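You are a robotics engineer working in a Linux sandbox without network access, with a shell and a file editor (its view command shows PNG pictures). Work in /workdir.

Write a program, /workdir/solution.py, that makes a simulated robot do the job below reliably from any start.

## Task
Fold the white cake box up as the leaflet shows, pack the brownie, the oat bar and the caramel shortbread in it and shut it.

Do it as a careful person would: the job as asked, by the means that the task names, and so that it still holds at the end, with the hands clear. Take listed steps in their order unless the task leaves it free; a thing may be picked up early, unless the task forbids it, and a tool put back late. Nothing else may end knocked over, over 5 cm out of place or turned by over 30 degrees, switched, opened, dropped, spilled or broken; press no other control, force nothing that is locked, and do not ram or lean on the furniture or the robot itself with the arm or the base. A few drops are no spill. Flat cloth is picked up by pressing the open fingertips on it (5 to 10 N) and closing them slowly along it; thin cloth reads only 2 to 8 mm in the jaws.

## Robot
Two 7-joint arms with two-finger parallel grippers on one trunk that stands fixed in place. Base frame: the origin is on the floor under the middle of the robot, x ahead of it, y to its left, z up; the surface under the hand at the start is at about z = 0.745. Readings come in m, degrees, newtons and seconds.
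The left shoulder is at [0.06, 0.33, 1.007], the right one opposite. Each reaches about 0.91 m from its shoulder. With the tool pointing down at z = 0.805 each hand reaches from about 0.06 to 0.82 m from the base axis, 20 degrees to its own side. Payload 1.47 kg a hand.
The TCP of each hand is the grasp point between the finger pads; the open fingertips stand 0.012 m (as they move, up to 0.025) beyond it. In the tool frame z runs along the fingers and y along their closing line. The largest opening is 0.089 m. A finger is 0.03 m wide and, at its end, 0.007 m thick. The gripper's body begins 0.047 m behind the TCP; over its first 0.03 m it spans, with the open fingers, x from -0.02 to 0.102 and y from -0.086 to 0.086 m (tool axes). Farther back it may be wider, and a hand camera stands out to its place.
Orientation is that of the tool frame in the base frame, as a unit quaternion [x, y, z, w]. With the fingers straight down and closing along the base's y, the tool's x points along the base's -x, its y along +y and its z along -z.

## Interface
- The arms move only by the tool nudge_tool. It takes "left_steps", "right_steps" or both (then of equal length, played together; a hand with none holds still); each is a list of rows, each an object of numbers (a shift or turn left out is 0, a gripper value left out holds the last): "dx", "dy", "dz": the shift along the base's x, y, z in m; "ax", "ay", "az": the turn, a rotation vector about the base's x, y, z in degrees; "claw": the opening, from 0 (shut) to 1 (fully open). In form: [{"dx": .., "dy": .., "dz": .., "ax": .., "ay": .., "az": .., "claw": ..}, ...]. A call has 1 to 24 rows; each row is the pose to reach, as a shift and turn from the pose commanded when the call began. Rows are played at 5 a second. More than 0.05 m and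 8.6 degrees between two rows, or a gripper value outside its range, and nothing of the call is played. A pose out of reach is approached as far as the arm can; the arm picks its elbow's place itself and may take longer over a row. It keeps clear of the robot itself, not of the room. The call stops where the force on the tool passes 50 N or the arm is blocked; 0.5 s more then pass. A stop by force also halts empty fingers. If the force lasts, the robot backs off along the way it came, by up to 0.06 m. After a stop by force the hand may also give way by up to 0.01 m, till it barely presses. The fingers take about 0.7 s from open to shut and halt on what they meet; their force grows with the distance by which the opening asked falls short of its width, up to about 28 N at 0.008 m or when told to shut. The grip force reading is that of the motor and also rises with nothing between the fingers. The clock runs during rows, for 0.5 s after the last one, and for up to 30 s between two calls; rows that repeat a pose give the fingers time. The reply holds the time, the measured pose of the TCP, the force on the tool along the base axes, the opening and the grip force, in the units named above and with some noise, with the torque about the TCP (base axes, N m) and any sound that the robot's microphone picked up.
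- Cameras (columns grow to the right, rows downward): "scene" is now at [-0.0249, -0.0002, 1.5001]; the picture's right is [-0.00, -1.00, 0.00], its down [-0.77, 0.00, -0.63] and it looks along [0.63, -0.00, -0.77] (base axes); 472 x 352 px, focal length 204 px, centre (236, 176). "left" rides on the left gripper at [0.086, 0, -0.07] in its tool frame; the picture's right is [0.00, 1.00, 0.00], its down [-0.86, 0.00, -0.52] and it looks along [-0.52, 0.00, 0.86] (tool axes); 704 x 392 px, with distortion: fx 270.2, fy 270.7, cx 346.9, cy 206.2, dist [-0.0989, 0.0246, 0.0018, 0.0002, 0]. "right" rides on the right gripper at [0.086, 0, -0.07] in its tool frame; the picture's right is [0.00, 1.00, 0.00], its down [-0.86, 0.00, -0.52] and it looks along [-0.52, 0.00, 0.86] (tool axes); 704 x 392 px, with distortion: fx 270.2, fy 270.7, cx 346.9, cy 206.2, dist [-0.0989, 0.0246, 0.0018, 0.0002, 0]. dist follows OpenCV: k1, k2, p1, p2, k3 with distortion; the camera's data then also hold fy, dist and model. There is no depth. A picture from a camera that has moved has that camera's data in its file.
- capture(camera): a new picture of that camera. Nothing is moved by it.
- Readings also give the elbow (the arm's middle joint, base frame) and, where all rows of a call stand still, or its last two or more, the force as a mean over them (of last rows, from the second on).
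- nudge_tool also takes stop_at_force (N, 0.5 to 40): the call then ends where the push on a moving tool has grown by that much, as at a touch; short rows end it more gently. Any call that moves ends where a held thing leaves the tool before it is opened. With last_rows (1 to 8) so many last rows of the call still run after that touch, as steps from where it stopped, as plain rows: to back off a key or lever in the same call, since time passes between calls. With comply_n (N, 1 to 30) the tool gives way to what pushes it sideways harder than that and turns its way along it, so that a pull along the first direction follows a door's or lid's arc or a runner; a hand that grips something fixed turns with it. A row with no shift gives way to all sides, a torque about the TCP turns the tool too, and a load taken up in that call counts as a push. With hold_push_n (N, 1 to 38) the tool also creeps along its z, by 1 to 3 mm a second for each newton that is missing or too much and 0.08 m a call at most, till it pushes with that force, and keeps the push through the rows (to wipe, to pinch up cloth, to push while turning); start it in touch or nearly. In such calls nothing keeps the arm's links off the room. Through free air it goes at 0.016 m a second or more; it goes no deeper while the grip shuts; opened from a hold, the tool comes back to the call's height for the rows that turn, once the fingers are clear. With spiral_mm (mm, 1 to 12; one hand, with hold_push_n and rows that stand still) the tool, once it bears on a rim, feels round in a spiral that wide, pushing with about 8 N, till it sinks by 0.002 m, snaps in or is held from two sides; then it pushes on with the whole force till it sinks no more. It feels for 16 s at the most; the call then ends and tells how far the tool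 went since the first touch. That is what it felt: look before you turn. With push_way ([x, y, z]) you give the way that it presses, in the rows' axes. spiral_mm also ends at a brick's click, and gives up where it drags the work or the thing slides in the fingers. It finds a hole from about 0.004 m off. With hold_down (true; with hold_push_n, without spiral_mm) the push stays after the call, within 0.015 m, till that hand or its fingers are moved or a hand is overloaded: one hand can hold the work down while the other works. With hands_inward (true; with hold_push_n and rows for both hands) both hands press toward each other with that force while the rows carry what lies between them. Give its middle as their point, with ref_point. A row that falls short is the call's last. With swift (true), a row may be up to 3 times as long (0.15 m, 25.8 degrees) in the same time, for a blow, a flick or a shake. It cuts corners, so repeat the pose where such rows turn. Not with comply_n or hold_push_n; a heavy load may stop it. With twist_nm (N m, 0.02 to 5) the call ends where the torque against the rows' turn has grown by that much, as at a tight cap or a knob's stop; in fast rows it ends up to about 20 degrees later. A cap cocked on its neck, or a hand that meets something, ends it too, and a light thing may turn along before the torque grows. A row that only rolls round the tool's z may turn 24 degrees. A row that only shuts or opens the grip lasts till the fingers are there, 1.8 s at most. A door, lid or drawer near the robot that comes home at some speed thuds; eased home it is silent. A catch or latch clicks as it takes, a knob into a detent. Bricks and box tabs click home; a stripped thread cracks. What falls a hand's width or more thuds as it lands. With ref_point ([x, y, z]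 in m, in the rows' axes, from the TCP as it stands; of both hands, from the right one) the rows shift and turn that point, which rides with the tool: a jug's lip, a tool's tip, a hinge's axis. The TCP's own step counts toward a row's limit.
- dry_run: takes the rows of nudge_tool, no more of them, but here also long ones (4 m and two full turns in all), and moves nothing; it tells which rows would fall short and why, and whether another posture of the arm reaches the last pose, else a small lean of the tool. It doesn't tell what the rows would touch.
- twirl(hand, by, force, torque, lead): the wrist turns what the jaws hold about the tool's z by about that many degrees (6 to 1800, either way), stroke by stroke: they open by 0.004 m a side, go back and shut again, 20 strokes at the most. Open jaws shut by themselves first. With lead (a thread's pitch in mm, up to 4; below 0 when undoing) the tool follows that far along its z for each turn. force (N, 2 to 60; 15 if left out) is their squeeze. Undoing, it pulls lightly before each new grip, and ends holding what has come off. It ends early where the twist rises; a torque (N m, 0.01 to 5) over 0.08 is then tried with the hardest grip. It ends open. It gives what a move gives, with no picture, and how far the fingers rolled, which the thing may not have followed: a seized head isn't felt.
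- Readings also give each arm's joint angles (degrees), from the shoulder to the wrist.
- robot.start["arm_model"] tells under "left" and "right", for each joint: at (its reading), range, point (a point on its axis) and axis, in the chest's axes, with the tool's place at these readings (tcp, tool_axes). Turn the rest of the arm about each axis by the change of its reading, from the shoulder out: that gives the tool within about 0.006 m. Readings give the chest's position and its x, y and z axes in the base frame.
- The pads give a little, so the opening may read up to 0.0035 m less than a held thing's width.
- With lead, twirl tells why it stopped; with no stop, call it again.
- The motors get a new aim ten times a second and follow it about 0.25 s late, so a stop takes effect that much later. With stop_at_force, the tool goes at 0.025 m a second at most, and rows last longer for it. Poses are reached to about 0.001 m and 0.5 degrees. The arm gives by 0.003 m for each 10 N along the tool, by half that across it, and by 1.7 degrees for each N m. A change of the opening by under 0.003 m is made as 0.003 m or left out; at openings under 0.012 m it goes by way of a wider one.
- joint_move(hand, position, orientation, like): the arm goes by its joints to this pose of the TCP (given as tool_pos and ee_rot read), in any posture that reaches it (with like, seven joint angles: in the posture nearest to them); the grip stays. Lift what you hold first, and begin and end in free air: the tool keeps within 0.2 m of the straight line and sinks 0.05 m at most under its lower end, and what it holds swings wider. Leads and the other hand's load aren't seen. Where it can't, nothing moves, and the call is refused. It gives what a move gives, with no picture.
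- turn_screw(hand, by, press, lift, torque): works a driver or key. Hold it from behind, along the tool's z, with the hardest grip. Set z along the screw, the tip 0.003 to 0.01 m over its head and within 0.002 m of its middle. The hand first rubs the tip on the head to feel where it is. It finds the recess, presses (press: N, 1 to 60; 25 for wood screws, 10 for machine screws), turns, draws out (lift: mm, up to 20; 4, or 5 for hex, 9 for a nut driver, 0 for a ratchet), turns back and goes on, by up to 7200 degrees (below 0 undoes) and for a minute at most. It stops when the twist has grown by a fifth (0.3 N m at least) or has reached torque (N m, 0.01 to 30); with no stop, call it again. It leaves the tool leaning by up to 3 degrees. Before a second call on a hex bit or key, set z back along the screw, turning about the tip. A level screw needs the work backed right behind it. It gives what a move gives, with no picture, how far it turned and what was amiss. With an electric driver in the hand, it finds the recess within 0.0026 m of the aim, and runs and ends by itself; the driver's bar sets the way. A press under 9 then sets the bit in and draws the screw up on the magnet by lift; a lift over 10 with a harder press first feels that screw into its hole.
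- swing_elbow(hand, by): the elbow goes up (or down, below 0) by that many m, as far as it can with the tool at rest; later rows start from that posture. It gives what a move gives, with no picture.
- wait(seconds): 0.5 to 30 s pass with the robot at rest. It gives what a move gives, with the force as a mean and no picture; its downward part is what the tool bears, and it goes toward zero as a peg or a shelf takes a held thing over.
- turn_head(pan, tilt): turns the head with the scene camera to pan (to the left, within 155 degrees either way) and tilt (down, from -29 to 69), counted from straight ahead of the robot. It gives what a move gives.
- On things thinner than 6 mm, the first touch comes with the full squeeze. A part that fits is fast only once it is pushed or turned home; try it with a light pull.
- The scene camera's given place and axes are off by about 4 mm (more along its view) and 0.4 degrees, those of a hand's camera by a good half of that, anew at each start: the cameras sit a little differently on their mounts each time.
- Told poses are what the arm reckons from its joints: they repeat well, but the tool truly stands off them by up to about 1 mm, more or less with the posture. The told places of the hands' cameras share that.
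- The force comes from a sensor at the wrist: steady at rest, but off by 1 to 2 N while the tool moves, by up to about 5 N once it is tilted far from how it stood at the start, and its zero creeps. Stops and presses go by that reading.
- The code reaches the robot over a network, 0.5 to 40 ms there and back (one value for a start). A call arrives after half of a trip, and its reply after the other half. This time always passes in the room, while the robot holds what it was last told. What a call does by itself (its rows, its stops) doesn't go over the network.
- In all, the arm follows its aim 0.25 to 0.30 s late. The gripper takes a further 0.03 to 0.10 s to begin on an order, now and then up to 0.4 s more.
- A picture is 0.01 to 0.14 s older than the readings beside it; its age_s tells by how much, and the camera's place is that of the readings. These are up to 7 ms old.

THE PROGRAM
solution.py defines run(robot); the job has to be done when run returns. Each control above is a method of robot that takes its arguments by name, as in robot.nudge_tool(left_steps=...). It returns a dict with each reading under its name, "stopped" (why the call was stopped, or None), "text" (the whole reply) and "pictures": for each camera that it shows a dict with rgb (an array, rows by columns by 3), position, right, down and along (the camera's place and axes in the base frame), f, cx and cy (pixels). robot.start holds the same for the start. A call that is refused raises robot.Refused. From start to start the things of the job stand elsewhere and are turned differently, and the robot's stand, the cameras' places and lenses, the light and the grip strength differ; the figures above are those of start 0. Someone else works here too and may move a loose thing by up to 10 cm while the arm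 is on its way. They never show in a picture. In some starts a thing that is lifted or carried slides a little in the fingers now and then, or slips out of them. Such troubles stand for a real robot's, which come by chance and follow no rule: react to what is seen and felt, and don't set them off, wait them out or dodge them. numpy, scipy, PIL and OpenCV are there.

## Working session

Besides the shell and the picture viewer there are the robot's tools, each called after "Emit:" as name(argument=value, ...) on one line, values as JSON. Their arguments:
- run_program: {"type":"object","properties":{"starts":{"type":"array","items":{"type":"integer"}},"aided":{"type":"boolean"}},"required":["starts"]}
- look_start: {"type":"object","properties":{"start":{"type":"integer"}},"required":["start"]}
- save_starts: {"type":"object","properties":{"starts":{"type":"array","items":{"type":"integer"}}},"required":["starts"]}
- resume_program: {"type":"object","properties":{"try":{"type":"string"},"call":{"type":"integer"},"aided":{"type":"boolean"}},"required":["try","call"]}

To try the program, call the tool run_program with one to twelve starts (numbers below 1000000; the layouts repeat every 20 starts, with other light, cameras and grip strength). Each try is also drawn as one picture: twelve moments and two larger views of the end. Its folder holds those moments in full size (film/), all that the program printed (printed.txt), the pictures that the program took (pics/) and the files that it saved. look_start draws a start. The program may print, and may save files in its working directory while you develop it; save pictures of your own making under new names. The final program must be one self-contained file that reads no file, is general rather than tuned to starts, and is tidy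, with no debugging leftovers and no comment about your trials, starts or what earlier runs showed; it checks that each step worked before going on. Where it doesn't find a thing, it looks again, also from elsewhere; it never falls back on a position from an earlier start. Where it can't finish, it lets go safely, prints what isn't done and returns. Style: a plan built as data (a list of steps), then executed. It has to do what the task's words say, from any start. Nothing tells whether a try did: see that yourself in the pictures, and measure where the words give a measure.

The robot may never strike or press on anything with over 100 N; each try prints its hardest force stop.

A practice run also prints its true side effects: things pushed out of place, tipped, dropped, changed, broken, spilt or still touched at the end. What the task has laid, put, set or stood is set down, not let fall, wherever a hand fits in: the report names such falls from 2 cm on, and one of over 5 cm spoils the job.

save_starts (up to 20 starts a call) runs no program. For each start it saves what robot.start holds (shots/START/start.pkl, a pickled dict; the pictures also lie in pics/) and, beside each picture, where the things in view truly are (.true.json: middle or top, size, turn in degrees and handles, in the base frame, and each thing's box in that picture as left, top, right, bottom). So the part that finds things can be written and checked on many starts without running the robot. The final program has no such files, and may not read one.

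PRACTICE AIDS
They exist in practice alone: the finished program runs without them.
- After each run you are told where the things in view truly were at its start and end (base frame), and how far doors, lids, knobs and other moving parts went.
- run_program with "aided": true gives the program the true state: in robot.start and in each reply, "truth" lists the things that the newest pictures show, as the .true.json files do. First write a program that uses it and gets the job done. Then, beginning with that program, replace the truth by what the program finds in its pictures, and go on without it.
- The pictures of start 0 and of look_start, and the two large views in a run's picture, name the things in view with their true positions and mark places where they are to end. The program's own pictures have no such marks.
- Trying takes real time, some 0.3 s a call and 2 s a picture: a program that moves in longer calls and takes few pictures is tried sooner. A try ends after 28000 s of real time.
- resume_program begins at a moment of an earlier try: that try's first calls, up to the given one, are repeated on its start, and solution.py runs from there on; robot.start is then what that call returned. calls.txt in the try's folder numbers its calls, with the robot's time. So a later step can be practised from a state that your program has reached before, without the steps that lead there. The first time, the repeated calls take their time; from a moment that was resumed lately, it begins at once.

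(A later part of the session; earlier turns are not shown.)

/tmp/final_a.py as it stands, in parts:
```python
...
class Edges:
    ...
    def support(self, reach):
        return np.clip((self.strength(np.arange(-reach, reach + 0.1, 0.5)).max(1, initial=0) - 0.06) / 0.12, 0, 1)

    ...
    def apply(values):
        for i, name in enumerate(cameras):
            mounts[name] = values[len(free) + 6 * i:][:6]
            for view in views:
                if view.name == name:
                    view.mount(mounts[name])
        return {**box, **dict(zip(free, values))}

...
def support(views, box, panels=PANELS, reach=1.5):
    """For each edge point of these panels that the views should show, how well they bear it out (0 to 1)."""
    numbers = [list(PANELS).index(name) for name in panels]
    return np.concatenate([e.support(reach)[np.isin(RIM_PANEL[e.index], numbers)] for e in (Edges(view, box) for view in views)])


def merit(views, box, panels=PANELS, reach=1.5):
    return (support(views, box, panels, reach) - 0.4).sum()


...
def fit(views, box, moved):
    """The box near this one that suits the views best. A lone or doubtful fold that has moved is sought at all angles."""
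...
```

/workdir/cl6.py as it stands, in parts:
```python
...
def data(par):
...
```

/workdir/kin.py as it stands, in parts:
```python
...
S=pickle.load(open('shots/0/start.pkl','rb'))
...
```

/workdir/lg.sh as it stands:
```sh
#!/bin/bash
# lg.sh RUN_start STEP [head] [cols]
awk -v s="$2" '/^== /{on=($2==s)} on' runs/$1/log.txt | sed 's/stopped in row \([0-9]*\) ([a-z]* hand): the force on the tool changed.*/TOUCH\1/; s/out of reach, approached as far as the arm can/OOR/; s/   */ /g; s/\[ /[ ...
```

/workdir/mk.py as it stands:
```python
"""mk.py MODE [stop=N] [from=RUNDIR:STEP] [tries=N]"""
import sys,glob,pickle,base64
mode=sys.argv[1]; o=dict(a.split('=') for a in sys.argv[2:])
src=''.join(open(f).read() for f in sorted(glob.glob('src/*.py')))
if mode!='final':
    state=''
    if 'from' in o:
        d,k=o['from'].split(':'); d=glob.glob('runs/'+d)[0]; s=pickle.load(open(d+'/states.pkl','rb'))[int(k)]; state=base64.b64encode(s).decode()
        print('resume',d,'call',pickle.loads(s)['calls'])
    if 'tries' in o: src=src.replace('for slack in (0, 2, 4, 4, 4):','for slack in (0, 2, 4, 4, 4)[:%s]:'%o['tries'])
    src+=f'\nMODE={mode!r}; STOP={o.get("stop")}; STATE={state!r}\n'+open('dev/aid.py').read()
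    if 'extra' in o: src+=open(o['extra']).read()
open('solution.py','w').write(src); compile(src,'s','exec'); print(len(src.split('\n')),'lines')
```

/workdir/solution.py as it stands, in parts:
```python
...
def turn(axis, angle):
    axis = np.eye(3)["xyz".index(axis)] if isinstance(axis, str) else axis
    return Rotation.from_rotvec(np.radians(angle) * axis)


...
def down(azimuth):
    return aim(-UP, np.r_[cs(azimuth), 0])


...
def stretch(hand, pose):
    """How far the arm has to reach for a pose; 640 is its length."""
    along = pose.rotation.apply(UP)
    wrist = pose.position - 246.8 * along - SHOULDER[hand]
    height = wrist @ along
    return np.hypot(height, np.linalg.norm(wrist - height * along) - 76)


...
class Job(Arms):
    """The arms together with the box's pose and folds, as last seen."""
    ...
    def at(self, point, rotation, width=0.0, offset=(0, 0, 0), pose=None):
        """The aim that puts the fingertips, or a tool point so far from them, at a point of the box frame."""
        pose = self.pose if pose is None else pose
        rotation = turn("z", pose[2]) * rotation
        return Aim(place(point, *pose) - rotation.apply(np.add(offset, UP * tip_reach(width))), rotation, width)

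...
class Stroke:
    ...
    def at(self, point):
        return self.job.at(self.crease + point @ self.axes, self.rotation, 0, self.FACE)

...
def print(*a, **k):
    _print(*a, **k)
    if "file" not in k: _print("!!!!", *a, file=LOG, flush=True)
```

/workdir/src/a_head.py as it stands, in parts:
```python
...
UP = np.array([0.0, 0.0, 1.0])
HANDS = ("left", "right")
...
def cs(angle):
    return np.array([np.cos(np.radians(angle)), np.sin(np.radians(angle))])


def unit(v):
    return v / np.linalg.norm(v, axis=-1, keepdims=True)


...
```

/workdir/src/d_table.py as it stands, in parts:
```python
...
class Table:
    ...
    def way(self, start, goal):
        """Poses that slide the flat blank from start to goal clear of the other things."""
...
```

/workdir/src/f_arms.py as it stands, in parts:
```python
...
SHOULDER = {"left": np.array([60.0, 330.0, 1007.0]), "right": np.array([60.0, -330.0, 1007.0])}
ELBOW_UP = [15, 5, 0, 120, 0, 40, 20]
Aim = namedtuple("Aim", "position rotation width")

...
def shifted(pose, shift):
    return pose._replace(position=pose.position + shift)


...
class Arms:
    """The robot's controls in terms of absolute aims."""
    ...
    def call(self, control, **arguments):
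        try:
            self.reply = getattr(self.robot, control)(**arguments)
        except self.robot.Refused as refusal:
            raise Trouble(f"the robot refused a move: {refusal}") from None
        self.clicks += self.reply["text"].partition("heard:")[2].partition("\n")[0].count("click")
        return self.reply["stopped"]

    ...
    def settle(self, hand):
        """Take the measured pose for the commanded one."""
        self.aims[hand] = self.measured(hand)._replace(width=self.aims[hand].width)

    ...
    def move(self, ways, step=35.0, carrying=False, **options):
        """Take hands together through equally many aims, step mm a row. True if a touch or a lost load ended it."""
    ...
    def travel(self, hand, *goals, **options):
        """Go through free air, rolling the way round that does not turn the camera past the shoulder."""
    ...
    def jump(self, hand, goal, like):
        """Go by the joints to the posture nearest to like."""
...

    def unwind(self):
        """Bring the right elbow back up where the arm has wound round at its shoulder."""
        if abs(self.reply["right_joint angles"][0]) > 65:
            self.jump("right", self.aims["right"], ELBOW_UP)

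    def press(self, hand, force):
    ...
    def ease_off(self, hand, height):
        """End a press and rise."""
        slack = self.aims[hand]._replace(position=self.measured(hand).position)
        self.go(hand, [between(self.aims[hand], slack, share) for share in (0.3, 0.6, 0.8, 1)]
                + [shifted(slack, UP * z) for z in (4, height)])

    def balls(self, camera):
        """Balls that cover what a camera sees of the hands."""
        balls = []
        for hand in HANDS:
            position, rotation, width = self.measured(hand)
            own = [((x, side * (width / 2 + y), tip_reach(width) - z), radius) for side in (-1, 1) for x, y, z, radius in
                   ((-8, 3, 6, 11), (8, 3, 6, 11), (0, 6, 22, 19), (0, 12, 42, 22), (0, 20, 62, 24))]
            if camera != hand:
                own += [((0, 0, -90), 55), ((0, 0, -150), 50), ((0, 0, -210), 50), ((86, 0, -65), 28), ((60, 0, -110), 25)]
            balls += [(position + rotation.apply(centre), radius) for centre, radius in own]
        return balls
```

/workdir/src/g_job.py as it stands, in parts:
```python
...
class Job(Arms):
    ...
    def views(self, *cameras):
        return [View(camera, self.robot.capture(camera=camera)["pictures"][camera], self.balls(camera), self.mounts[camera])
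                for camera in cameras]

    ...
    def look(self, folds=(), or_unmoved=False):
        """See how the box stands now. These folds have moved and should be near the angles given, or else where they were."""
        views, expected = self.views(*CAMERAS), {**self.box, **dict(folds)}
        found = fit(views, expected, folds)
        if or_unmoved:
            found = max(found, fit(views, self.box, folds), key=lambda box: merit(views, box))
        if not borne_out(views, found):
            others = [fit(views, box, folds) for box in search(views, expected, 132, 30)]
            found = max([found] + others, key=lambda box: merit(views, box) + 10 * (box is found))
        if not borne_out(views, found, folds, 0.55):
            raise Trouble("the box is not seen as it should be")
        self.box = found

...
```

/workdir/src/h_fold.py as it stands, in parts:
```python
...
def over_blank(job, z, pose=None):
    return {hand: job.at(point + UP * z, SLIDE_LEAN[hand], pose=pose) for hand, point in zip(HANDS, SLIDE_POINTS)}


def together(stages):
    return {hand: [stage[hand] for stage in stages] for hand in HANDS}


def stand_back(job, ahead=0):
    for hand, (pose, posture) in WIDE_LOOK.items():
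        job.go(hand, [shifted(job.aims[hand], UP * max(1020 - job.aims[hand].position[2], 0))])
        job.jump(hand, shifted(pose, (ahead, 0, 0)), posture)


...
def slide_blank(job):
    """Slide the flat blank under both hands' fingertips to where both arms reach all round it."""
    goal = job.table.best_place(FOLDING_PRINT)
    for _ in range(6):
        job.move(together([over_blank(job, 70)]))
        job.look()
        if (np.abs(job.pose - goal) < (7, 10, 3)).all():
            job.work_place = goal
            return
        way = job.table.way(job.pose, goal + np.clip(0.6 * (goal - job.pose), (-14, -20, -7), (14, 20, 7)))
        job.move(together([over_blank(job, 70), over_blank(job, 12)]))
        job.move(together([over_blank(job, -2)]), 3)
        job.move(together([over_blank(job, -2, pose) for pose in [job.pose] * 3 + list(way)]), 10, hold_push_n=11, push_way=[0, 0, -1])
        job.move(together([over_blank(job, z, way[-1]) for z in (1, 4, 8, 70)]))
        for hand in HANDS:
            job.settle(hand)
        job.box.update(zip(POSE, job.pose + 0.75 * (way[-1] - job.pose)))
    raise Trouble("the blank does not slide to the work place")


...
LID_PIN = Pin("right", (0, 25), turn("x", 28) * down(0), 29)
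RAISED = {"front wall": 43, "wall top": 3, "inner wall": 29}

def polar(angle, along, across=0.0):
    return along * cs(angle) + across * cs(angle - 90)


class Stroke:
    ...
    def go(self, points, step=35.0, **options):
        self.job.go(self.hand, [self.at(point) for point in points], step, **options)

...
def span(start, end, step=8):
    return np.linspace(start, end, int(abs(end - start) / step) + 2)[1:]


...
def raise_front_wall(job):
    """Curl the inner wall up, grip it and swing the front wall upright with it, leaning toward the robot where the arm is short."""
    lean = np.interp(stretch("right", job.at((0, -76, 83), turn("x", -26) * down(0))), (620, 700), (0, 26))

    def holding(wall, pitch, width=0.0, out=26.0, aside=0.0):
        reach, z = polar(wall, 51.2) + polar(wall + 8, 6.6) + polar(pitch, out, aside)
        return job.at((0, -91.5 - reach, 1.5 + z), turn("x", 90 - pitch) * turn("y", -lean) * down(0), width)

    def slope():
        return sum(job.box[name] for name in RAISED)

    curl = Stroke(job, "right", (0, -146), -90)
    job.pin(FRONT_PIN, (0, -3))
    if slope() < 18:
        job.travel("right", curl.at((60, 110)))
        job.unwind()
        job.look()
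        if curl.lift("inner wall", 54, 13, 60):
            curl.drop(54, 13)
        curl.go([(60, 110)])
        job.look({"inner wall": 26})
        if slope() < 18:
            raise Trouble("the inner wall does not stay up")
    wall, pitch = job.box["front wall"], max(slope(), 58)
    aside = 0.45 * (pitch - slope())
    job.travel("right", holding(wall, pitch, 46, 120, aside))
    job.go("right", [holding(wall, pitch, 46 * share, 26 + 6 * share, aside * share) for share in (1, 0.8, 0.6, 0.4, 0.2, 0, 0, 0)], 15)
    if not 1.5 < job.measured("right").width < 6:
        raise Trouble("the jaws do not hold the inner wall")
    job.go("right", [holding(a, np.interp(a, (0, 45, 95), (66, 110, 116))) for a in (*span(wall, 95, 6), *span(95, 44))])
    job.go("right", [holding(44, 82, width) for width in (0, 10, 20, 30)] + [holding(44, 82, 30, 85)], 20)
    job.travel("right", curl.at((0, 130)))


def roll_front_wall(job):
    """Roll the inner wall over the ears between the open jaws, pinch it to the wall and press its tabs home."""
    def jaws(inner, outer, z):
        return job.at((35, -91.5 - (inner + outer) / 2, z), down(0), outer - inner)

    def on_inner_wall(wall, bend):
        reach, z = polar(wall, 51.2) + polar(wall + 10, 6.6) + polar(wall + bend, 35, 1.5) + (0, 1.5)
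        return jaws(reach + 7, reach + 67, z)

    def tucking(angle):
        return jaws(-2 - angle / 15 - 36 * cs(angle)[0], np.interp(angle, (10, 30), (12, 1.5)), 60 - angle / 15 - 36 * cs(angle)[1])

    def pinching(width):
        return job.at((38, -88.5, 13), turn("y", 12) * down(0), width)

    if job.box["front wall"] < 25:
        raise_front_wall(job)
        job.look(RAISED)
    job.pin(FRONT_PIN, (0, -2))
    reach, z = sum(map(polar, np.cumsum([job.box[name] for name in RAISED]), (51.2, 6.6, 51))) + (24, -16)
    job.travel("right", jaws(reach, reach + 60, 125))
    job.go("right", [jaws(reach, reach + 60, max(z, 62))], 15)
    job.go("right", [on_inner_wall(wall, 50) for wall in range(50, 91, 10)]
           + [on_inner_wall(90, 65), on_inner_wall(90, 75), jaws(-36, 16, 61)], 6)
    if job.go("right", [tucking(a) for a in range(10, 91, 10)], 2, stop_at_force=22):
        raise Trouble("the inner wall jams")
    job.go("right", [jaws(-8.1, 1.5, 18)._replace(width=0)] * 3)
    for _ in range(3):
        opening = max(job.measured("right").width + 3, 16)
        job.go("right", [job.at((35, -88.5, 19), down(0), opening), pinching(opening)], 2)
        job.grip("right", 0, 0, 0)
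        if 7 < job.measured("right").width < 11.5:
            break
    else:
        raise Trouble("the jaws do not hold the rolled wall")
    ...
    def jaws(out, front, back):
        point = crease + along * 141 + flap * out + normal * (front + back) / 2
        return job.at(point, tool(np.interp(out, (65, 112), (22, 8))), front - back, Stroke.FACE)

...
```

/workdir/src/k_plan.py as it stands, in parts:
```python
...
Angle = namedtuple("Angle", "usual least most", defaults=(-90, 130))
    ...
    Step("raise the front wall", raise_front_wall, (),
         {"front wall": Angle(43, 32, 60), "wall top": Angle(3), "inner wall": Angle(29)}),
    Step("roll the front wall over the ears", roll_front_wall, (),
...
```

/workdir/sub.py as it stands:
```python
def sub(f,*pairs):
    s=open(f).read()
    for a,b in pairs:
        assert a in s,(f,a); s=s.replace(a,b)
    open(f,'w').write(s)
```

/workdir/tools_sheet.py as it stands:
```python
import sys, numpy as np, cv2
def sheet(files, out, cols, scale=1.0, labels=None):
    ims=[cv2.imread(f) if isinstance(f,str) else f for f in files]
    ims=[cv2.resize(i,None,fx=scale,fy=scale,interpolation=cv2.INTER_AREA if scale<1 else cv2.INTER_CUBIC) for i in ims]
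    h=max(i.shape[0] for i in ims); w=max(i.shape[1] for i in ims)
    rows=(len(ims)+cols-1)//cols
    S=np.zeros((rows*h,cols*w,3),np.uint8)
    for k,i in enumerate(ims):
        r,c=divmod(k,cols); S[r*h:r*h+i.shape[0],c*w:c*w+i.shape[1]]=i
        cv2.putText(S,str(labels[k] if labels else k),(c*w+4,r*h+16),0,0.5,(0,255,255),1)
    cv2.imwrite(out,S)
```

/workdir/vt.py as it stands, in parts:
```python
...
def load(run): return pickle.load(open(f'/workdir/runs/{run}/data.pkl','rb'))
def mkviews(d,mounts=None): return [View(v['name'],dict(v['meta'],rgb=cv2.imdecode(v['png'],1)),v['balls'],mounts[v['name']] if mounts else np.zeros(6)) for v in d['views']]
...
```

View /workdir/view/a.png

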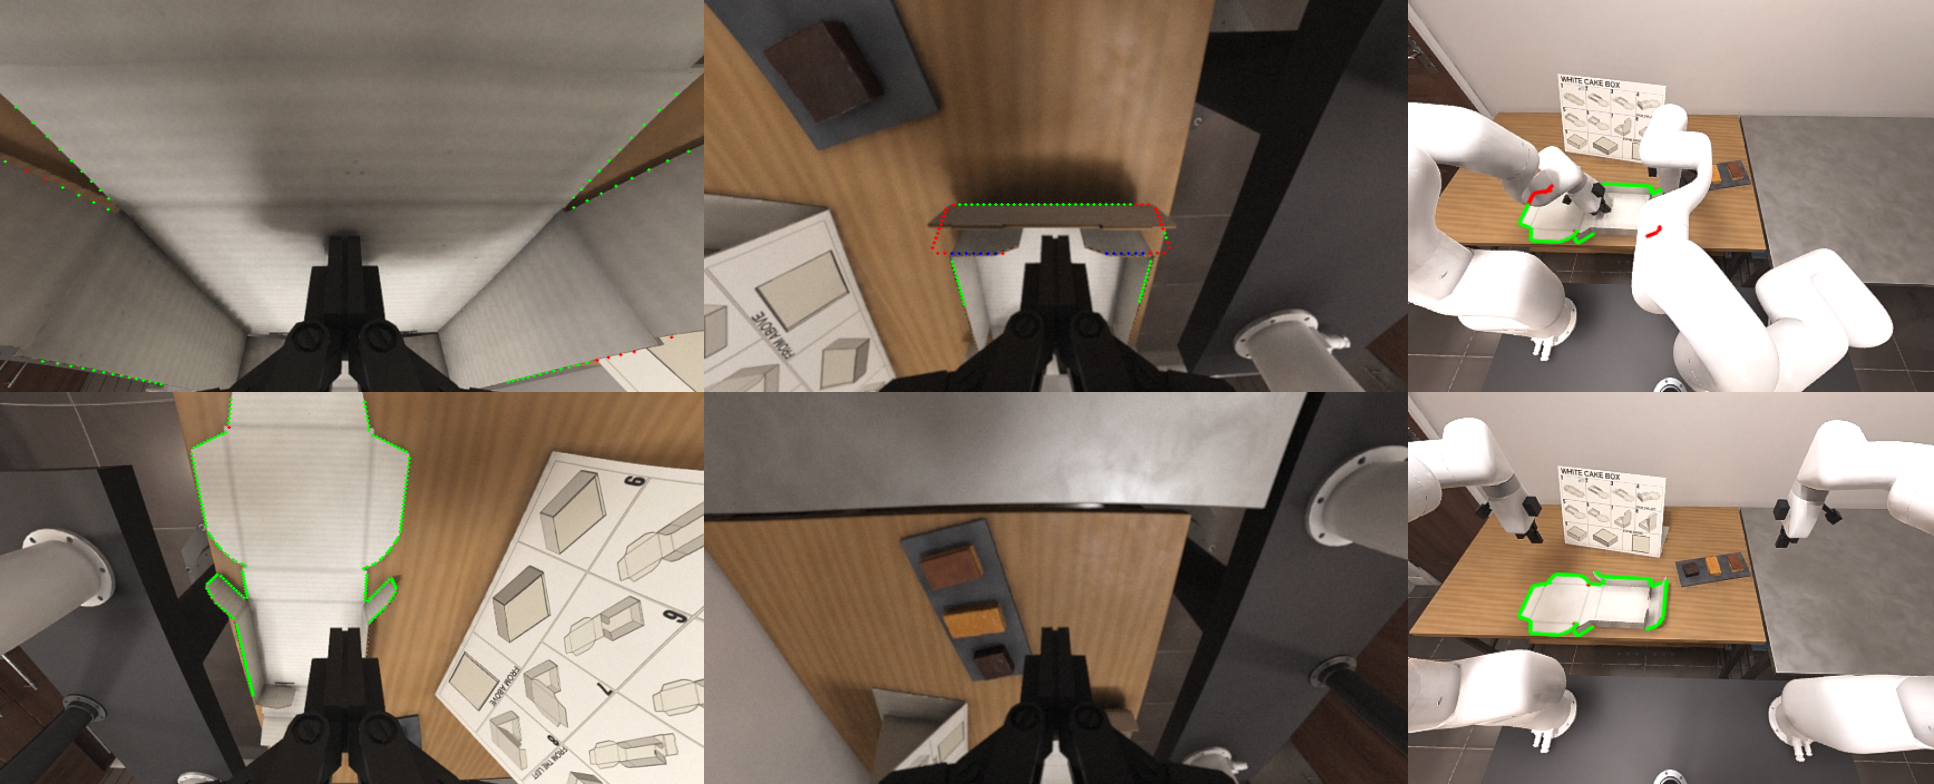

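```bash
cd /workdir && ./lg.sh 072_start105 6 60 260; cat kin.py | head -60
```

```text
== 6 raise the front wall (after call 138)
 look [482.2 223.2 1.1] err [0.1 -0.9 0.3] 0.89 0.3s
 142 240s R [0.3 -219.4 109.7] F[0.2 -0.3 0. ] j33/127 fFE=85 |[0 1 1] t0
 look [482. 222.6 1.1] err [-0.2 -1.5 0.4] 0.88 0.2s
 146 242s R [1.2 -219.6 19.8] F[0.2 -0.2 0.3] j33/128 |[0 1 1] t0
 147 243s R [1.6 -220.4 4.9] F[-0. -0.1 0.4] j33/127 |[0 1 1] t0
 148 245s R [2.4 -213.5 0.1] F[0. -3.5 5.9] j32/130 |[0 1 1] t0
 149 246s L [0.1 61.3 7. ] F[1.5 7. 21.2] j-2/58 R [2.7 -212.2 0. ] F[-1.5 -7.5 9.3] j33/130 |[0 1 1] t0
 150 248s R [2.8 -212.2 -0.1] F[-1.7 -12.4 8.1] j33/130 |[0 1 1] t0
 151 249s R [2.7 -212.2 -0.1] F[-0.2 -11.3 4.5] j33/130 |[0 1 1] t0
 152 250s R [2.7 -212.2 -0.1] F[-0.6 -12.7 4.8] j33/130 |[0 1 1] t0
 153 253s R [3. -179. 48.7] F[0.6 -4.6 4.8] j35/132 WT=15 IW=57 |[0 1 1] t0
 154 255s L [0.1 61.4 7.1] F[-1. 2.3 24.8] j-2/58 R [1.1 -219.1 43.3] F[0.1 -0.4 0.1] j32/128 WT=2 IW=25 |[0 1 1] t0
 155 256s R [0.5 -219.5 110. ] F[-0. -0.4 0.2] j32/127 |[0 1 1] t0
 look [481.8 223.2 1.2] err [-0.5 -0.9 0.3] 0.89 IW=24.8+2.2 1.3s
 159 261s R [0.6 -223. 97.2] F[0.4 -0.2 0.2] w45.5/0 j-3/-17 |[0 1 1] t0
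 160 264s R [0.9 -162.9 25.5] F[1.2 -2.7 1.3] w3.2/25 j5/-22 WT=10 IW=47 |[0 1 1] t0
 161 268s R [0.8 -83.2 83.5] F[1.3 -2.3 3.3] w3.2/25 j76/49 nFE=89 FW=86 nS=87 WT=5 IW=25 fFE=89 |[0 1 1] t0 right hand OOR: row 17 (row 17: the arm would meet the other arm; short by 0.009 m and 1.0 degrees)
!!!! raise the front wall: a pose is out of reach
 162 270s R [1.5 -84. 83.5] F[-0.6 -1.1 0.3] w23.2/0 j76/49 nFE=88 FW=76 IW=31 fFE=88 |[0 1 1] t0
 163 272s R [-6.2 -70.5 106.1] F[-0.2 -0.3 0.1] w22.9/0 j76/49 nFE=84 FW=42 WT=4 IW=27 fFE=85 |[0 1 1] t0 right hand OOR: row 4 (row 4: the arm would meet the other arm; short by 0.012 m and 0.0 degrees)
 164 275s L [-8.4 89. 109.5] F[0.2 -0.3 0.1] j-5/66 |[-4 1 1] t0
 165 276s R [-5.9 -69.7 106.2] F[-0.4 -0.4 0.5] w22.9/0 j72/52 |[-4 1 1] t0
 look FAILED [481.8 223.2 1.2] err [4. -1. 0.5] 0.48 FW=41.2-41.2 WT=3.5-3.5 IW=27.0+0.0 4.9s
 169 282s L [-8.5 89. 251.1] F[-0.1 -0.3 0. ] j-6/75 |[-4 1 1] t0
 170 283s L [-8.3 177.1 250.6] F[-0.4 -0.1 0.1] j-9/80 |[-4 1 1] t0
 171 285s R [-6.1 -70.9 227.8] F[-0.2 -0.2 0. ] w22.9/0 j66/46 |[-4 1 1] t0 right hand OOR: row 5 (row 5: the arm is stretched; short by 0.025 m and 0.0 degrees)
!!!! raise the front wall: a pose is out of reach
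 172 287s R [-6.6 -70.5 229.1] F[-0. -0.3 0. ] w42.8/0 j66/46 |[-4 1 1] t0
 173 287s R [-7.6 -70.6 230.4] F[-0.2 -0.3 0.2] w42.8/0 j66/46 |[-4 1 1] t0 right hand OOR: row 1 (row 1: the arm is stretched; short by 0.008 m and 0.0 degrees)
 174 288s R [-7.4 -70.6 230.3] F[-0.2 0.1 0.1] w42.8/0 j66/46 |[-4 1 1] t0
 look [477.6 224.2 0.8] err [-0.2 -0.1 0.1] 0.89 FW=41.2-0.7 WT=3.5+0.1 IW=27.0+3.0 2.7s
import pickle,glob,numpy as np
exec(''.join(open(f).read() for f in sorted(glob.glob('src/*.py'))))
from scipy.optimize import least_squares
S=pickle.load(open('shots/0/start.pkl','rb'))
def fk(hand,q):
    m=S['arm_model'][hand]; R=Rotation.identity(); t=np.zeros(3); pts=[]
    for a0,p,ax,a in zip(m['at'],m['point'],m['axis'],q):
        p=np.array(p)*1000; pts.append(R.apply(p)+t); r=turn(unit(np.array(ax)),a-a0); t=t+R.apply(p-r.apply(p)); R=R*r
    o=np.array([0,0,1007.])
    return R.apply(np.array(m['tcp'])*1000)+t+o, R*Rotation.from_matrix(np.array(m['tool_axes']).T), np.array(pts)+o
def ik(hand,pose,q0,fix=None):
    def f(q):
        p,R,_=fk(hand,q); r=np.r_[p-pose.position,(R*pose.rotation.inv()).as_rotvec()*300]
        return np.r_[r,0.003*(q-q0)] if fix is None else np.r_[r,q[fix[0]]-fix[1]]
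    s=least_squares(f,q0); return s.x,np.linalg.norm(s.fun[:6])
if __name__=='__main__':
    np.set_printoptions(precision=0,suppress=True,linewidth=200)
    for run in ('056_start0','056_start17'):
        D=pickle.load(open(f'runs/{run}/data.pkl','rb'))
        d=[d for d in D if 'near wing' in d['step']][0]; r=d['reply']; q=np.array(r['left_joint angles']); print(q,fk('left',q)[0],r['left_tool_pos'],r['left_elbow'])
        job=Job.__new__(Job); job.box=d['box']
        crease,along,normal=lid_frame(job.box['back wall'],job.box['lid']); flap=np.array([-1.,0,0])
        def tool(t): return aim(-cs(t)@np.array([along,flap]),flap)
        def gripping(angle,width=0.0,tilt=14,out=36,up=134):
            tw=turn(np.cross(flap,normal),angle); return job.at(crease+along*up+flap*81.7+tw.apply(flap*out),tw*tool(tilt),width)
        for a in (0,126):
            qq,_=ik('left',gripping(a),q)
            for j3 in list(np.arange(0,-141,-20))+list(np.arange(20,141,20)):
                if j3 in(0,20): q2=qq
                q2,e=ik('left',gripping(a),q2,(2,j3)); print(a,q2,round(e,1),fk('left',q2)[2][3])
        break
```

```bash
cd /workdir && ./lg.sh 072_start119 18 30 220; cat src/e_cakes.py
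```

```text
== 18 pack the caramel shortbread (after call 426)
 427 662s R [17.8 -29.4 134. ] F[0. 0.1 -0.4] w61.2/0 j60/40 |[1 -1 1] t0
 428 665s R [134. -368.7 228.5] F[-0.1 -0.2 -0.7] w88.8/0 j45/23 |[1 -1 1] t0
 cake caramel shortbread False [436. -71. 753. 6.] true [435. -70. 753. 7. 0.] True
 430 667s R [49.3 -364.7 227.3] F[-0. -0.5 -0.4] w88.8/0 j45/15 |[1 -1 1] t0
 cake caramel shortbread True [436. -70. 753. 7.] true [435. -70. 753. 7. 0.] True
 look [454.7 162.7 2.7] err [-0.4 -0.6 0. ] 0.88 0.3s
 435 669s R [-28.7 -231.1 87.1] F[-0.1 -0.6 -0.1] w58.0/0 j60/24
 cake caramel shortbread True [435. -70. 753. 7.] true [435. -70. 753. 7. 0.] True
 437 670s R [-30. -230.7 46.7] F[-0. -0.3 -0.4] w58.0/0 j59/21
 cake caramel shortbread False [435. -70. 753. 7.] true [429. -115. 753. 6. 0.] True
!!!! pack the caramel shortbread: the caramel shortbread is no longer there
 439 672s R [-30.2 -230.7 51.8] F[-0.1 -0.4 -0.8] w78.0/0 j59/21
 440 675s R [-30.6 -231.5 172.3] F[0.2 -0.1 -0.7] w78.0/0 j59/28
 look [454.4 162.9 2.6] err [-0.4 -0.3 0. ] 0.89 0.4s
 444 676s R [-30.3 -231.6 172.1] F[-0. -0.1 -0.8] w78.0/0 j59/28 |[1 0 1] t0
 445 678s R [134.4 -368.3 228.9] F[-0.3 0.3 -0.6] w88.8/0 j47/24 |[1 0 1] t0
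 cake caramel shortbread True [426. -136. 753. 6.] true [426. -136. 753. 6. 0.] True
 look [454.5 162.8 2.6] err [-0.5 -0.5 0. ] 0.93 0.3s
 450 680s R [-42.3 -296.2 87.3] F[0.3 -0.2 -0.9] w57.6/0 j52/22
 cake caramel shortbread True [426. -136. 753. 6.] true [426. -136. 753. 6. 0.] True
 452 681s R [-41.5 -296.7 47.6] F[0.5 -0.1 -0.7] w57.6/0 j51/19
 cake caramel shortbread True [426. -136. 753. 6.] true [426. -136. 753. 6. 0.] True
 454 683s R [-42.1 -296.9 16.9] F[0.2 -0.2 -0.4] w57.6/0 j56/14
 455 684s R [-42. -296.8 15.1] F[0.2 -0.1 -0.4] w45.6/0 j56/14
 456 686s R [-42. -296.8 14.7] F[0.3 -0.1 -0.1] w41.6/5 j56/14
 457 688s R [-42.1 -296.4 48. ] F[-0.2 -0.2 -1.6] w41.6/5 j57/19
 458 688s R [-42.2 -296.5 47.7] F[0.2 -0.3 -1.4] w41.6/5 j57/19
 459 692s R [29.7 -159. 74.9] F[0.1 -0.2 -1.2] w41.6/5 j49/-59
 look [454.7 164.2 2.7] err [-0.1 1. 0.1] 0.96 0.3s
# ---------------------------------------------------------------- the cakes

Cake = namedtuple("Cake", "length width height squeeze slot yaw")
CAKES = {"brownie": Cake(55, 55, 24, 6.3, (-40, 26), 0),
         "oat bar": Cake(85, 45, 22, 2.7, (18, -30), 0),
         "caramel shortbread": Cake(72, 42, 22, 2.0, (30, 38), 90)}
SLATE = 8.0

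# The evidence for each stuff: weights of log red / green, blue / green and green (all against the table's), speckle and one.
STUFFS = {"brownie": (16.4, 67.5, -9.5, 35.7, -12.6),
          "oat bar": (22.8, -70.2, 6.7, 34.2, 14.9),
          "caramel shortbread": (74.0, 18.6, 7.5, -75.3, 12.7),
          "biscuit": (15.4, -66.7, -1.3, 100.8, 8.4),
          "slate": (-104.8, 86.3, -11.4, -0.6, -43.2),
          "wood": (21.1, -39.9, 7.6, -83.7, 19.8),
          "card": (-44.8, 4.4, 0.5, -11.0, 0.0)}
LOOK_ALIKE = {"brownie": ("caramel shortbread", 0.6), "oat bar": ("wood", 0.4), "caramel shortbread": ("brownie", 0.6)}


def later(name):
    return list(CAKES)[list(CAKES).index(name) + 1:]


def stuffs(view, wood):
    """For each stuff a picture of how likely each pixel is to show it."""
    soft = cv2.GaussianBlur(view.rgb, (0, 0), 0.7) + 3
    matt = cv2.morphologyEx(soft, cv2.MORPH_OPEN, np.ones((7, 7)))
    red, green, blue = cv2.split(np.log(matt / (wood + 3)))
    speckle = cv2.GaussianBlur(np.log(soft / matt)[..., 1], (0, 0), 3)
    signs = np.dstack([red - green, blue - green, green, speckle, np.ones_like(green)])
    return dict(zip(STUFFS, softmax([signs @ np.float32(weights) for weights in STUFFS.values()], axis=0)))


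def square(middle, reach, cell, z=0.0):
    offsets = np.arange(-int(reach / cell), int(reach / cell) + 1) * cell
    return np.stack(np.meshgrid(offsets + middle[0], offsets + middle[1], [z], indexing="ij"), -1)[:, :, 0]


def gaps(points, x, y, yaw, length, width):
    """How far points lie outside a rectangle on the table."""
    return (np.abs(turn("z", -yaw).apply(points - (x, y, 0))[:, :2]) - (length / 2, width / 2)).max(1)


def match_cake(view, likely, name, bottoms, cell, yaws):
    """The best score and place (x, y, bottom, yaw) for a cake's footprint on a grid of points."""
    kind, tops, (alike, share) = CAKES[name], bottoms + UP * CAKES[name].height, LOOK_ALIKE[name]
    above = view.sample(likely[name] + share * likely[alike] + likely["biscuit"] / 2, view.pixels(tops))
    below = view.sample(1 - likely["slate"] - likely["card"] - 0.6 * likely["wood"], view.pixels(bottoms)) + ~view.shows(bottoms)
    solid = (2 * np.minimum(above, below) - 1) * view.shows(tops)
    best = (-1.0, None)
    for yaw in yaws:
        local = square((0, 0), 58, cell) @ turn("z", yaw).as_matrix()
        outside = (np.abs(local[..., :2]) - (kind.length / 2, kind.width / 2)).max(-1)
        inside = np.clip(0.5 - outside / cell, 0, 1)
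        ring = np.clip(0.5 - (outside - 7) / cell, 0, 1) - inside
        scores = cv2.filter2D(solid, -1, 0.65 * inside / inside.sum() - 0.35 * ring / ring.sum(), borderType=cv2.BORDER_CONSTANT)
        if scores.max() > best[0]:
            best = scores.max(), np.r_[bottoms[np.unravel_index(scores.argmax(), scores.shape)], yaw]
    return best


def find_cake(view, likely, name, middle, reach, edge):
    """The best score and place for a cake within reach of a point and beyond the table's edge."""
    cells = square(middle, reach + 50, 3, TABLE + 5)
    _, rough = match_cake(view, likely, name, cells[cells[:, 0, 0] > edge], 3, range(0, 180, 6))
    around = square(rough, 60, 2, TABLE + 5).reshape(-1, 3)
    around = around[None, np.abs(gaps(around, *rough[[0, 1, 3]], *CAKES[name][:2]) - 10) < 5]
    slate, wood, card = ((view.sample(likely[ground], view.pixels(around)) * view.shows(around)).sum()
                         for ground in ("slate", "wood", "card"))
    bottom = TABLE + (CARD if card > slate + wood else np.interp(slate / (slate + wood + 1e-9), (0.1, 0.45), (CARD, SLATE)))
    return match_cake(view, likely, name, square(rough, 65, 1, bottom), 1, rough[3] + np.arange(-7, 8))
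```

```bash
cd /workdir && cat > t13.py <<'E'
from kin import *
np.set_printoptions(precision=0,suppress=True,linewidth=200)
print(S['arm_model']['right']['range'])
for run in ('072_start107','072_start105'):
    D=pickle.load(open(f'runs/{run}/data.pkl','rb'))
    last=None
    for d in D:
        r=d['reply']
        if 'right_joint angles' in r and d['kind']=='look' and any(k in d['step'] for k in ('ear','raise the front','side')):
            q=np.array(r['right_joint angles'])
            if last is None or abs(q-last).max()>10: print(run[-3:],d['step'][:26].ljust(26),q,np.array(r['right_elbow'])*1000,np.array(r['right_tool_pos'])*1000)
            last=q
job=Job.__new__(Job)
for p in ((404,150),(412,222),(480,150),(484,214),(490,230),(500,240)):
    job.box=dict(x=p[0],y=p[1],yaw=0)
    print(p,[round(stretch('right',job.at((0,y,83),turn('x',-l)*down(0)))) for y,l in ((-76,26),(-89,14),(-89,8))])
E
python3 t13.py; grep -l swing_elbow runs/*/solution.py | head
```

```text
[[-175.0, 175.0], [-116.0, 118.0], [-175.0, 175.0], [-3.0, 181.0], [-175.0, 175.0], [-95.0, 178.0], [-175.0, 175.0]]
107 fold the far side up       [ 40.  22.  13. 111.  13.  32. 132.] [ 174. -219. 1259.] [411. 159. 868.]
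107 fold the far side up       [ 40.  33.  14. 114.  15.  18. 128.] [ 207. -191. 1225.] [411. 159. 775.]
107 fold the near side up      [ 34.  31.  44. 101. -26.  58. -91.] [ 193. -198. 1239.] [253. 202. 869.]
107 fold the near side up      [ 15.  22.  51. 118. -23.  39. -98.] [ 185. -253. 1266.] [289. 160. 868.]
107 fold the near front ear in [ 20.   2.  30. 128.  -1.  50.  53.] [ 104. -286. 1298.] [348.  15. 889.]
107 fold the near front ear in [ 98.  20. -46. 114.  16.  52.  49.] [  80. -193. 1271.] [364.  92. 882.]
107 fold the far front ear in  [ 84.  34. -47.  96.  29.  64.  26.] [ 119. -141. 1229.] [453.  88. 881.]
107 raise the front wall       [-63. -75.  78. 124.  72.  91.  83.] [ -21.  -57. 1095.] [403. -42. 879.]
107 raise the front wall       [-65. -75.  78. 114.  73.  94.  91.] [ -12.  -55. 1094.] [404.  18. 899.]
107 raise the front wall       [-67. -64.  70. 102.  61. 102.  95.] [   7.  -76. 1152.] [ 405.   16. 1018.]
107 raise the front wall       [  6. -13.  -1. 122.  -0.  71.  94.] [  47. -333. 1304.] [ 470. -300. 1020.]
107 raise the front wall       [ 45.  44.  22.  63. -27. 102.  68.] [ 214. -147. 1184.] [406. 104. 921.]
107 roll the front wall over t [22. 33. 29. 89. -6. 70. 52.] [ 235. -231. 1226.] [444.  92. 883.]
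107 fold the near back ear in  [ 28.  34.  16.  88.   4.  56. 127.] [ 237. -221. 1220.] [509. 103. 869.]
107 fold the near back ear in  [ 29.  42.  14.  92.   4.  44. 125.] [ 259. -205. 1189.] [509. 102. 774.]
107 fold the near wing         [ 14.  46.  36. 107.  -7.  14.  40.] [ 287. -243. 1179.] [466. 168. 770.]
105 fold the far side up       [ 47.  36.   2.  89.  18.  42. 126.] [ 204. -172. 1215.] [480. 200. 868.]
105 fold the far side up       [ 46.  44.   4.  92.  21.  29. 121.] [ 225. -153. 1181.] [480. 200. 775.]
105 fold the near side up      [ 36.  42.  41.  83. -31.  65. -97.] [ 222. -168. 1197.] [321. 238. 869.]
105 fold the near side up      [  21.   35.   46.  101.  -28.   47. -103.] [ 231. -226. 1227.] [358. 199. 869.]
105 fold the near front ear in [ 32.  16.  16. 111.  -5.  54.  50.] [ 161. -250. 1275.] [421.  53. 889.]
105 fold the near front ear in [ 33.  30.  23.  94. -15.  58.  65.] [ 206. -212. 1238.] [436. 132. 881.]
105 fold the far front ear in  [ 32.  46.  21.  66. -14.  71.  47.] [ 259. -186. 1175.] [528. 134. 882.]
105 raise the front wall       [ 33.  18.   5. 109.  -1.  52. 127.] [ 176. -250. 1269.] [487.   3. 879.]
105 raise the front wall       [ 72.  54. -25.  57.  -7.  83.  52.] [ 163.  -84. 1140.] [471. 163. 873.]
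105 raise the front wall       [ 66.  60. -25.  25.  -6. 107.  46.] [ 193.  -85. 1111.] [470. 162. 996.]
105 roll the front wall over t [ 48.  55. -14.  48.  19.  88.  36.] [ 248. -137. 1133.] [523. 136. 882.]
105 fold the near back ear in  [ 61.  41. -31.  82.  36.  65. 111.] [ 192. -146. 1200.] [526. 107. 869.]
105 fold the near wing         [49. 42. -1. 98. 52. 26.  2.] [ 215. -155. 1191.] [485. 178. 769.]
(404, 150) [563, 507, 484]
(412, 222) [628, 569, 545]
(480, 150) [606, 554, 533]
(484, 214) [659, 605, 583]
(490, 230) [676, 621, 599]
(500, 240) [689, 635, 612]
```

```bash
cd /workdir && cat vt.py; cat sub.py
```

```text
import pickle,glob,time,sys,os
import numpy as np,cv2
np.set_printoptions(precision=1,suppress=True,linewidth=200)
for f in sorted(glob.glob('/workdir/src/*.py')): exec(compile(open(f).read(),f,'exec'))
from tools_sheet import sheet
def ab(n): return {"lid": "lid", "tuck": "T", "far wing": "fWg", "near wing": "nWg"}.get(n) or "".join(w[0] if w in ("near", "far") else w[0].upper() for w in n.split())
def load(run): return pickle.load(open(f'/workdir/runs/{run}/data.pkl','rb'))
def mkviews(d,mounts=None): return [View(v['name'],dict(v['meta'],rgb=cv2.imdecode(v['png'],1)),v['balls'],mounts[v['name']] if mounts else np.zeros(6)) for v in d['views']]
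def draw(v,box,scale=1):
    im=cv2.resize(np.clip(v.rgb[...,::-1]*1.2,0,255).astype(np.uint8),None,fx=scale,fy=scale,interpolation=cv2.INTER_CUBIC); e=Edges(v,box)
    for p,s,st in zip(e.pixels,e.support(1.5),e.stripe):
        cv2.circle(im,tuple(np.round(((p+.5)*scale-.5)*16).astype(int)),16,((255,0,0) if st else (0,255,0)) if s>.5 else (0,0,255),-1,cv2.LINE_AA,4)
    return im
def pose(b): return np.array([b[k] for k in POSE])
def mounts_of(D):
    M={k:np.zeros(6) for k in CAMERAS}; adjust(mkviews(D[1]),D[1]['box'],dict.fromkeys(POSE,20),M); return M
def sub(f,*pairs):
    s=open(f).read()
    for a,b in pairs:
        assert a in s,(f,a); s=s.replace(a,b)
    open(f,'w').write(s)
```

```bash
cd /workdir && cp -r src /tmp/src_072 && python3 - <<'E'
from sub import sub
sub('src/h_fold.py',
('''    """Curl the inner wall up, grip it and swing the front wall upright with it, leaning toward the robot where the arm is short."""
    lean = np.interp(stretch("right", job.at((0, -76, 83), turn("x", -26) * down(0))), (620, 700), (0, 26))

''','''    """Curl the inner wall up, grip it and swing the front wall upright with it."""
'''),
('turn("x", 90 - pitch) * turn("y", -lean) * down(0), width)','turn("x", 90 - pitch) * down(0), width)'),
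('''[holding(a, np.interp(a, (0, 45, 95), (66, 110, 116))) for a in (*span(wall, 95, 6), *span(95, 44))])
    job.go("right", [holding(44, 82, width) for width in (0, 10, 20, 30)] + [holding(44, 82, 30, 85)], 20)''',
'''[holding(a, np.interp(a, (0, 40), (66, 102))) for a in (*span(wall, 87, 6), *span(87, 40))])
    job.go("right", [holding(40, 76, width) for width in (0, 10, 20, 30)] + [holding(40, 76, 30, 85)], 20)'''),
('''        job.travel("right", curl.at((60, 110)))
        job.unwind()
''','''        job.travel("right", curl.at((60, 110)))
        job.lift_elbow()
'''),
('RAISED = {"front wall": 43, "wall top": 3, "inner wall": 29}','RAISED = {"front wall": 38, "wall top": 4, "inner wall": 27}'),
('''    def jaws(inner, outer, z):
        return job.at((35, -91.5 - (inner + outer) / 2, z), down(0), outer - inner)

    def on_inner_wall(wall, bend):
        reach, z = polar(wall, 51.2) + polar(wall + 10, 6.6) + polar(wall + bend, 35, 1.5) + (0, 1.5)
        return jaws(reach + 7, reach + 67, z)

    def tucking(angle):
        return jaws(-2 - angle / 15 - 36 * cs(angle)[0], np.interp(angle, (10, 30), (12, 1.5)), 60 - angle / 15 - 36 * cs(angle)[1])
''','''    def jaws(inner, outer, z, lean=30):
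        width = (outer - inner) / cs(lean)[0]
        return job.at((35, -91.5 - inner, z), turn("x", lean) * down(0), width, (0, -width / 2, 0))

    def on_inner_wall(wall, bend):
        reach, z = polar(wall, 51.2) + polar(wall + 10, 6.6) + polar(wall + bend, 35, 5) + (3, -2)
        return jaws(reach, reach + 52, z)

    def tucking(angle):
        inner, z = (-2, 60) - 36 * cs(angle) - angle / 15
        return jaws(inner, np.interp(angle, (10, 40), (12, 1.5)), z, np.interp(angle, (15, 55), (30, 0)))
'''),
('''    reach, z = sum(map(polar, np.cumsum([job.box[name] for name in RAISED]), (51.2, 6.6, 51))) + (24, -16)
    job.travel("right", jaws(reach, reach + 60, 125))
    job.go("right", [jaws(reach, reach + 60, max(z, 62))], 15)
    job.go("right", [on_inner_wall(wall, 50) for wall in range(50, 91, 10)]
           + [on_inner_wall(90, 65), on_inner_wall(90, 75), jaws(-36, 16, 61)], 6)
''','''    wall, bend = job.box["front wall"], job.box["wall top"] + job.box["inner wall"]
    job.travel("right", shifted(on_inner_wall(wall - 10, bend), UP * 70))
    job.go("right", [on_inner_wall(wall - 10, bend)], 15)
    job.go("right", [on_inner_wall(a, max(bend + 10, 50)) for a in span(wall, 90, 10)] + [on_inner_wall(90, 85)], 6)
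    job.box["inner wall"] = 60
'''),
('jaws(-8.1, 1.5, 18)._replace','jaws(-8.1, 1.5, 18, 0)._replace'),
('''        job.move(together([over_blank(job, z, way[-1]) for z in (1, 4, 8, 70)]))
        for hand in HANDS:
            job.settle(hand)
''','''        for hand in HANDS:
            job.ease_off(hand, 70)
            job.settle(hand)
'''),
('''        job.go(hand, [shifted(job.aims[hand], UP * max(1020 - job.aims[hand].position[2], 0))])
''','''        start = job.aims[hand]
        job.go(hand, [shifted(start, (UP + 0.4 * unit(SHOULDER[hand] - start.position)) * max(1000 - start.position[2], 0))])
'''))
sub('src/f_arms.py',
('''    def unwind(self):
        """Bring the right elbow back up where the arm has wound round at its shoulder."""
        if abs(self.reply["right_joint angles"][0]) > 65:
            self.jump("right", self.aims["right"], ELBOW_UP)
''','''    def lift_elbow(self):
        """Bring the right elbow back up where the arm has wound round at its shoulder."""
        if abs(self.reply["right_joint angles"][0]) > 65:
            self.call("swing_elbow", hand="right", by=0.2)
            self.settle("right")
'''),
('ELBOW_UP = [15, 5, 0, 120, 0, 40, 20]\n',''),
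('''        """Balls that cover what a camera sees of the hands."""''','''        """Balls that cover what a camera sees of the hands and forearms."""'''),
('''            balls += [(position + rotation.apply(centre), radius) for centre, radius in own]
''','''            balls += [(position + rotation.apply(centre), radius) for centre, radius in own]
            if camera == "scene":
                wrist, elbow = position - 270 * rotation.apply(UP), np.array(self.reply[hand + "_elbow"]) * 1000
                balls += [(centre, 62) for centre in np.linspace(wrist, elbow, 7)]
'''))
sub('src/i_pack.py',('job.unwind()','job.lift_elbow()'))
sub('src/k_plan.py',('job.unwind()','job.lift_elbow()'),
('{"front wall": Angle(43, 32, 60), "wall top": Angle(3), "inner wall": Angle(29)}','{"front wall": Angle(38, 29, 60), "wall top": Angle(4), "inner wall": Angle(27)}'))
sub('src/g_job.py',
('''            found = max(found, fit(views, self.box, folds), key=lambda box: merit(views, box))
''','''            found = max(found, fit(views, self.box, folds), key=lambda box: merit(views, box) - 0.25 * min(
                sum(abs(box[name] - likely[name]) for name in folds) for likely in (expected, self.box)))
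'''))
E
cat > t14.py <<'E'
from vt import *
for run in sys.argv[1:]:
  E=[]
  for d in load(run):
    if d['kind']!='look' or 'right_elbow' not in d['reply']: continue
    r=d['reply']; V=mkviews(d,d['mounts']); v=V[2]; T=d['found']
    s0=support([v],T)
    for h in HANDS:
        w=np.array(r[h+'_tool_pos'])*1000-270*Rotation.from_quat(r[h+'_ee_rot']).apply(UP)
        v.balls=v.balls+[(c,62) for c in np.linspace(w,np.array(r[h+'_elbow'])*1000,7)]
    s1=support([v],T); E.append((s0.sum(),len(s0),s1.sum(),len(s1),len(support(V,T))))
  E=np.array(E); print(run,E.sum(0),'min pts',E[:,4].min(),'lost good max',(E[:,0]-E[:,2]).max())
E
python3 t14.py 072_start107 072_start105 072_start116; python3 mk.py vision from=072_start104:7 stop=8 tries=1
```

```text
072_start107 [15028.7 16042.  14806.8 15499.  32700. ] min pts 320.0 lost good max 77.52841186523438
072_start105 [14099.8 15033.  13788.2 14341.  30357. ] min pts 365.0 lost good max 75.26321411132812
072_start116 [11362.5 12177.  11180.2 11834.  25344. ] min pts 392.0 lost good max 65.10014343261719
resume runs/072_start104 call 179
1640 lines
```

```bash
cd /workdir && python3 - <<'E'
from sub import sub
sub('src/h_fold.py',
('''    def on_inner_wall(wall, bend):
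        reach, z = polar(wall, 51.2) + polar(wall + 10, 6.6) + polar(wall + bend, 35, 5) + (3, -2)
        return jaws(reach, reach + 52, z)
''','''    def on_inner_wall(wall, bend, off=0.0):
        reach, z = polar(wall, 51.2) + polar(wall + 10, 6.6) + polar(wall + bend, 35, 5) + (3 + off, -2)
        return jaws(reach, reach + 52, max(z, 66))
'''),
('''    job.travel("right", shifted(on_inner_wall(wall - 10, bend), UP * 70))
    job.go("right", [on_inner_wall(wall - 10, bend)], 15)
''','''    ready = on_inner_wall(wall, bend, 16)
    job.travel("right", shifted(ready, -70 * ready.rotation.apply(UP)))
    job.go("right", [ready], 15)
'''))
E
cat > dev/x_roll.py <<'E'

_go = Arms.go
def go(self, hand, way, step=35.0, **o):
    if o.get("stop_at_force") == 22 or (step == 6 and hand == "right"):
        for i, a in enumerate(way):
            r = _go(self, hand, [a], step, **o)
            if r: return r
        if step == 6: self.views("right")
        return False
    return _go(self, hand, way, step, **o)
Arms.go = go
E
python3 mk.py vision from=072_start104:7 stop=8 tries=1 extra=dev/x_roll.py
```

```text
resume runs/072_start104 call 179
1652 lines
```

Emit:
resume_program(try="072_start104", call=179, aided=true)

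```text
start 104: the program ran to its end; ended at 348 s after 45 calls; force stops 0; side effects: none; picture: runs/074_start104/film.png
truly, at the start (base frame, m): white cake box middle [0.561, 0.169, 0.746], turned 14.0 degrees; brownie middle [0.553, -0.327, 0.765], turned -3.0 degrees; white cake box inside top [0.56, 0.171, 0.748], turned 14.0 degrees; oat bar middle [0.565, -0.238, 0.764], turned -10.0 degrees; caramel shortbread middle [0.577, -0.149, 0.764], turned -5.0 degrees; serving slate middle [0.565, -0.238, 0.749], turned -7.0 degrees; white cake box left side middle [0.452, 0.142, 0.746], turned to 0.0 degrees (shut 90.0, open 0.0); white cake box left back ear middle [0.424, 0.255, 0.746], turned to 0.0 degrees (shut 90.0, open 0.0); white cake box left front ear middle [0.481, 0.028, 0.746], turned to -0.0 degrees (shut 90.0, open 0.0); white cake box back wall middle [0.533, 0.283, 0.746], turned to -0.0 degrees (shut 90.0, open 0.0); white cake box front wall middle [0.589, 0.055, 0.746], turned to -0.0 degrees (shut 90.0, open 0.0); white cake box left lid wing middle [0.406, 0.37, 0.746], turned to 0.0 degrees (shut 90.0, open 0.0); white cake box wall top middle [0.596, 0.027, 0.746], turned to -0.0 degrees (shut 90.0, open 0.0); white cake box inner wall middle [0.603, 0.0, 0.746], turned to 0.0 degrees (shut 90.0, open 0.0); white cake box lid middle [0.505, 0.392, 0.746], turned to 0.0 degrees (shut 90.0, open 0.0); white cake box right side middle [0.67, 0.196, 0.746], turned to 0.0 degrees (shut 90.0, open 0.0)
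truly, at the end (base frame, m): white cake box middle [0.486, 0.15, 0.746], turned 0.0 degrees; white cake box inside top [0.486, 0.152, 0.748], turned 0.0 degrees; oat bar middle [0.565, -0.238, 0.764], turned -10.0 degrees; caramel shortbread middle [0.577, -0.149, 0.764], turned -5.0 degrees; white cake box wall top middle [0.487, 0.061, 0.798], turned to 80.8 degrees (shut 90.0, open 0.0); white cake box right front ear middle [0.545, 0.062, 0.773], turned to 89.6 degrees (shut 90.0, open 0.0); white cake box inner wall middle [0.487, 0.065, 0.773], turned to 98.3 degrees (shut 90.0, open 0.0); white cake box front wall middle [0.487, 0.058, 0.772], turned to 89.5 degrees (shut 90.0, open 0.0); white cake box left back ear middle [0.38, 0.259, 0.772], turned to -41.2 degrees (shut 90.0, open 0.0); white cake box back wall middle [0.486, 0.267, 0.746], turned to -0.0 degrees (shut 90.0, open 0.0); white cake box right side middle [0.573, 0.15, 0.772], turned to 88.9 degrees (shut 90.0, open 0.0); white cake box left front ear middle [0.429, 0.061, 0.773], turned to 89.6 degrees (shut 90.0, open 0.0); white cake box left side middle [0.399, 0.149, 0.772], turned to 88.9 degrees (shut 90.0, open 0.0); white cake box right back ear middle [0.59, 0.262, 0.772], turned to -37.4 degrees (shut 90.0, open 0.0); white cake box left lid wing middle [0.383, 0.382, 0.747], turned to 0.6 degrees (shut 90.0, open 0.0); white cake box lid middle [0.485, 0.379, 0.746], turned to -0.0 degrees (shut 90.0, open 0.0)
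truly, parts that move: white cake box left side turns from 90 (shut) to 0 (open) degrees: 0 at the start, 0 to 88.9 on the way, 88.9 at the end; white cake box left back ear turns from 90 (shut) to 0 (open) degrees: 0 at the start, -41.3 to 0 on the way, -41.2 at the end; white cake box left front ear turns from 90 (shut) to 0 (open) degrees: -0 at the start, -0 to 90.1 on the way, 89.6 at the end; white cake box back wall turns from 90 (shut) to 0 (open) degrees: -0 at the start, -0.2 to 0.3 on the way, -0 at the end; white cake box front wall turns from 90 (shut) to 0 (open) degrees: -0 at the start, -0 to 90.6 on the way, 89.5 at the end; white cake box left lid wing turns from 90 (shut) to 0 (open) degrees: 0 at the start, 0 to 0.6 on the way, 0.6 at the end; white cake box wall top turns from 90 (shut) to 0 (open) degrees: -0 at the start, -0 to 82.2 on the way, 80.8 at the end; white cake box inner wall turns from 90 (shut) to 0 (open) degrees: 0 at the start, 0 to 127.5 on the way, 98.3 at the end
END 8
```

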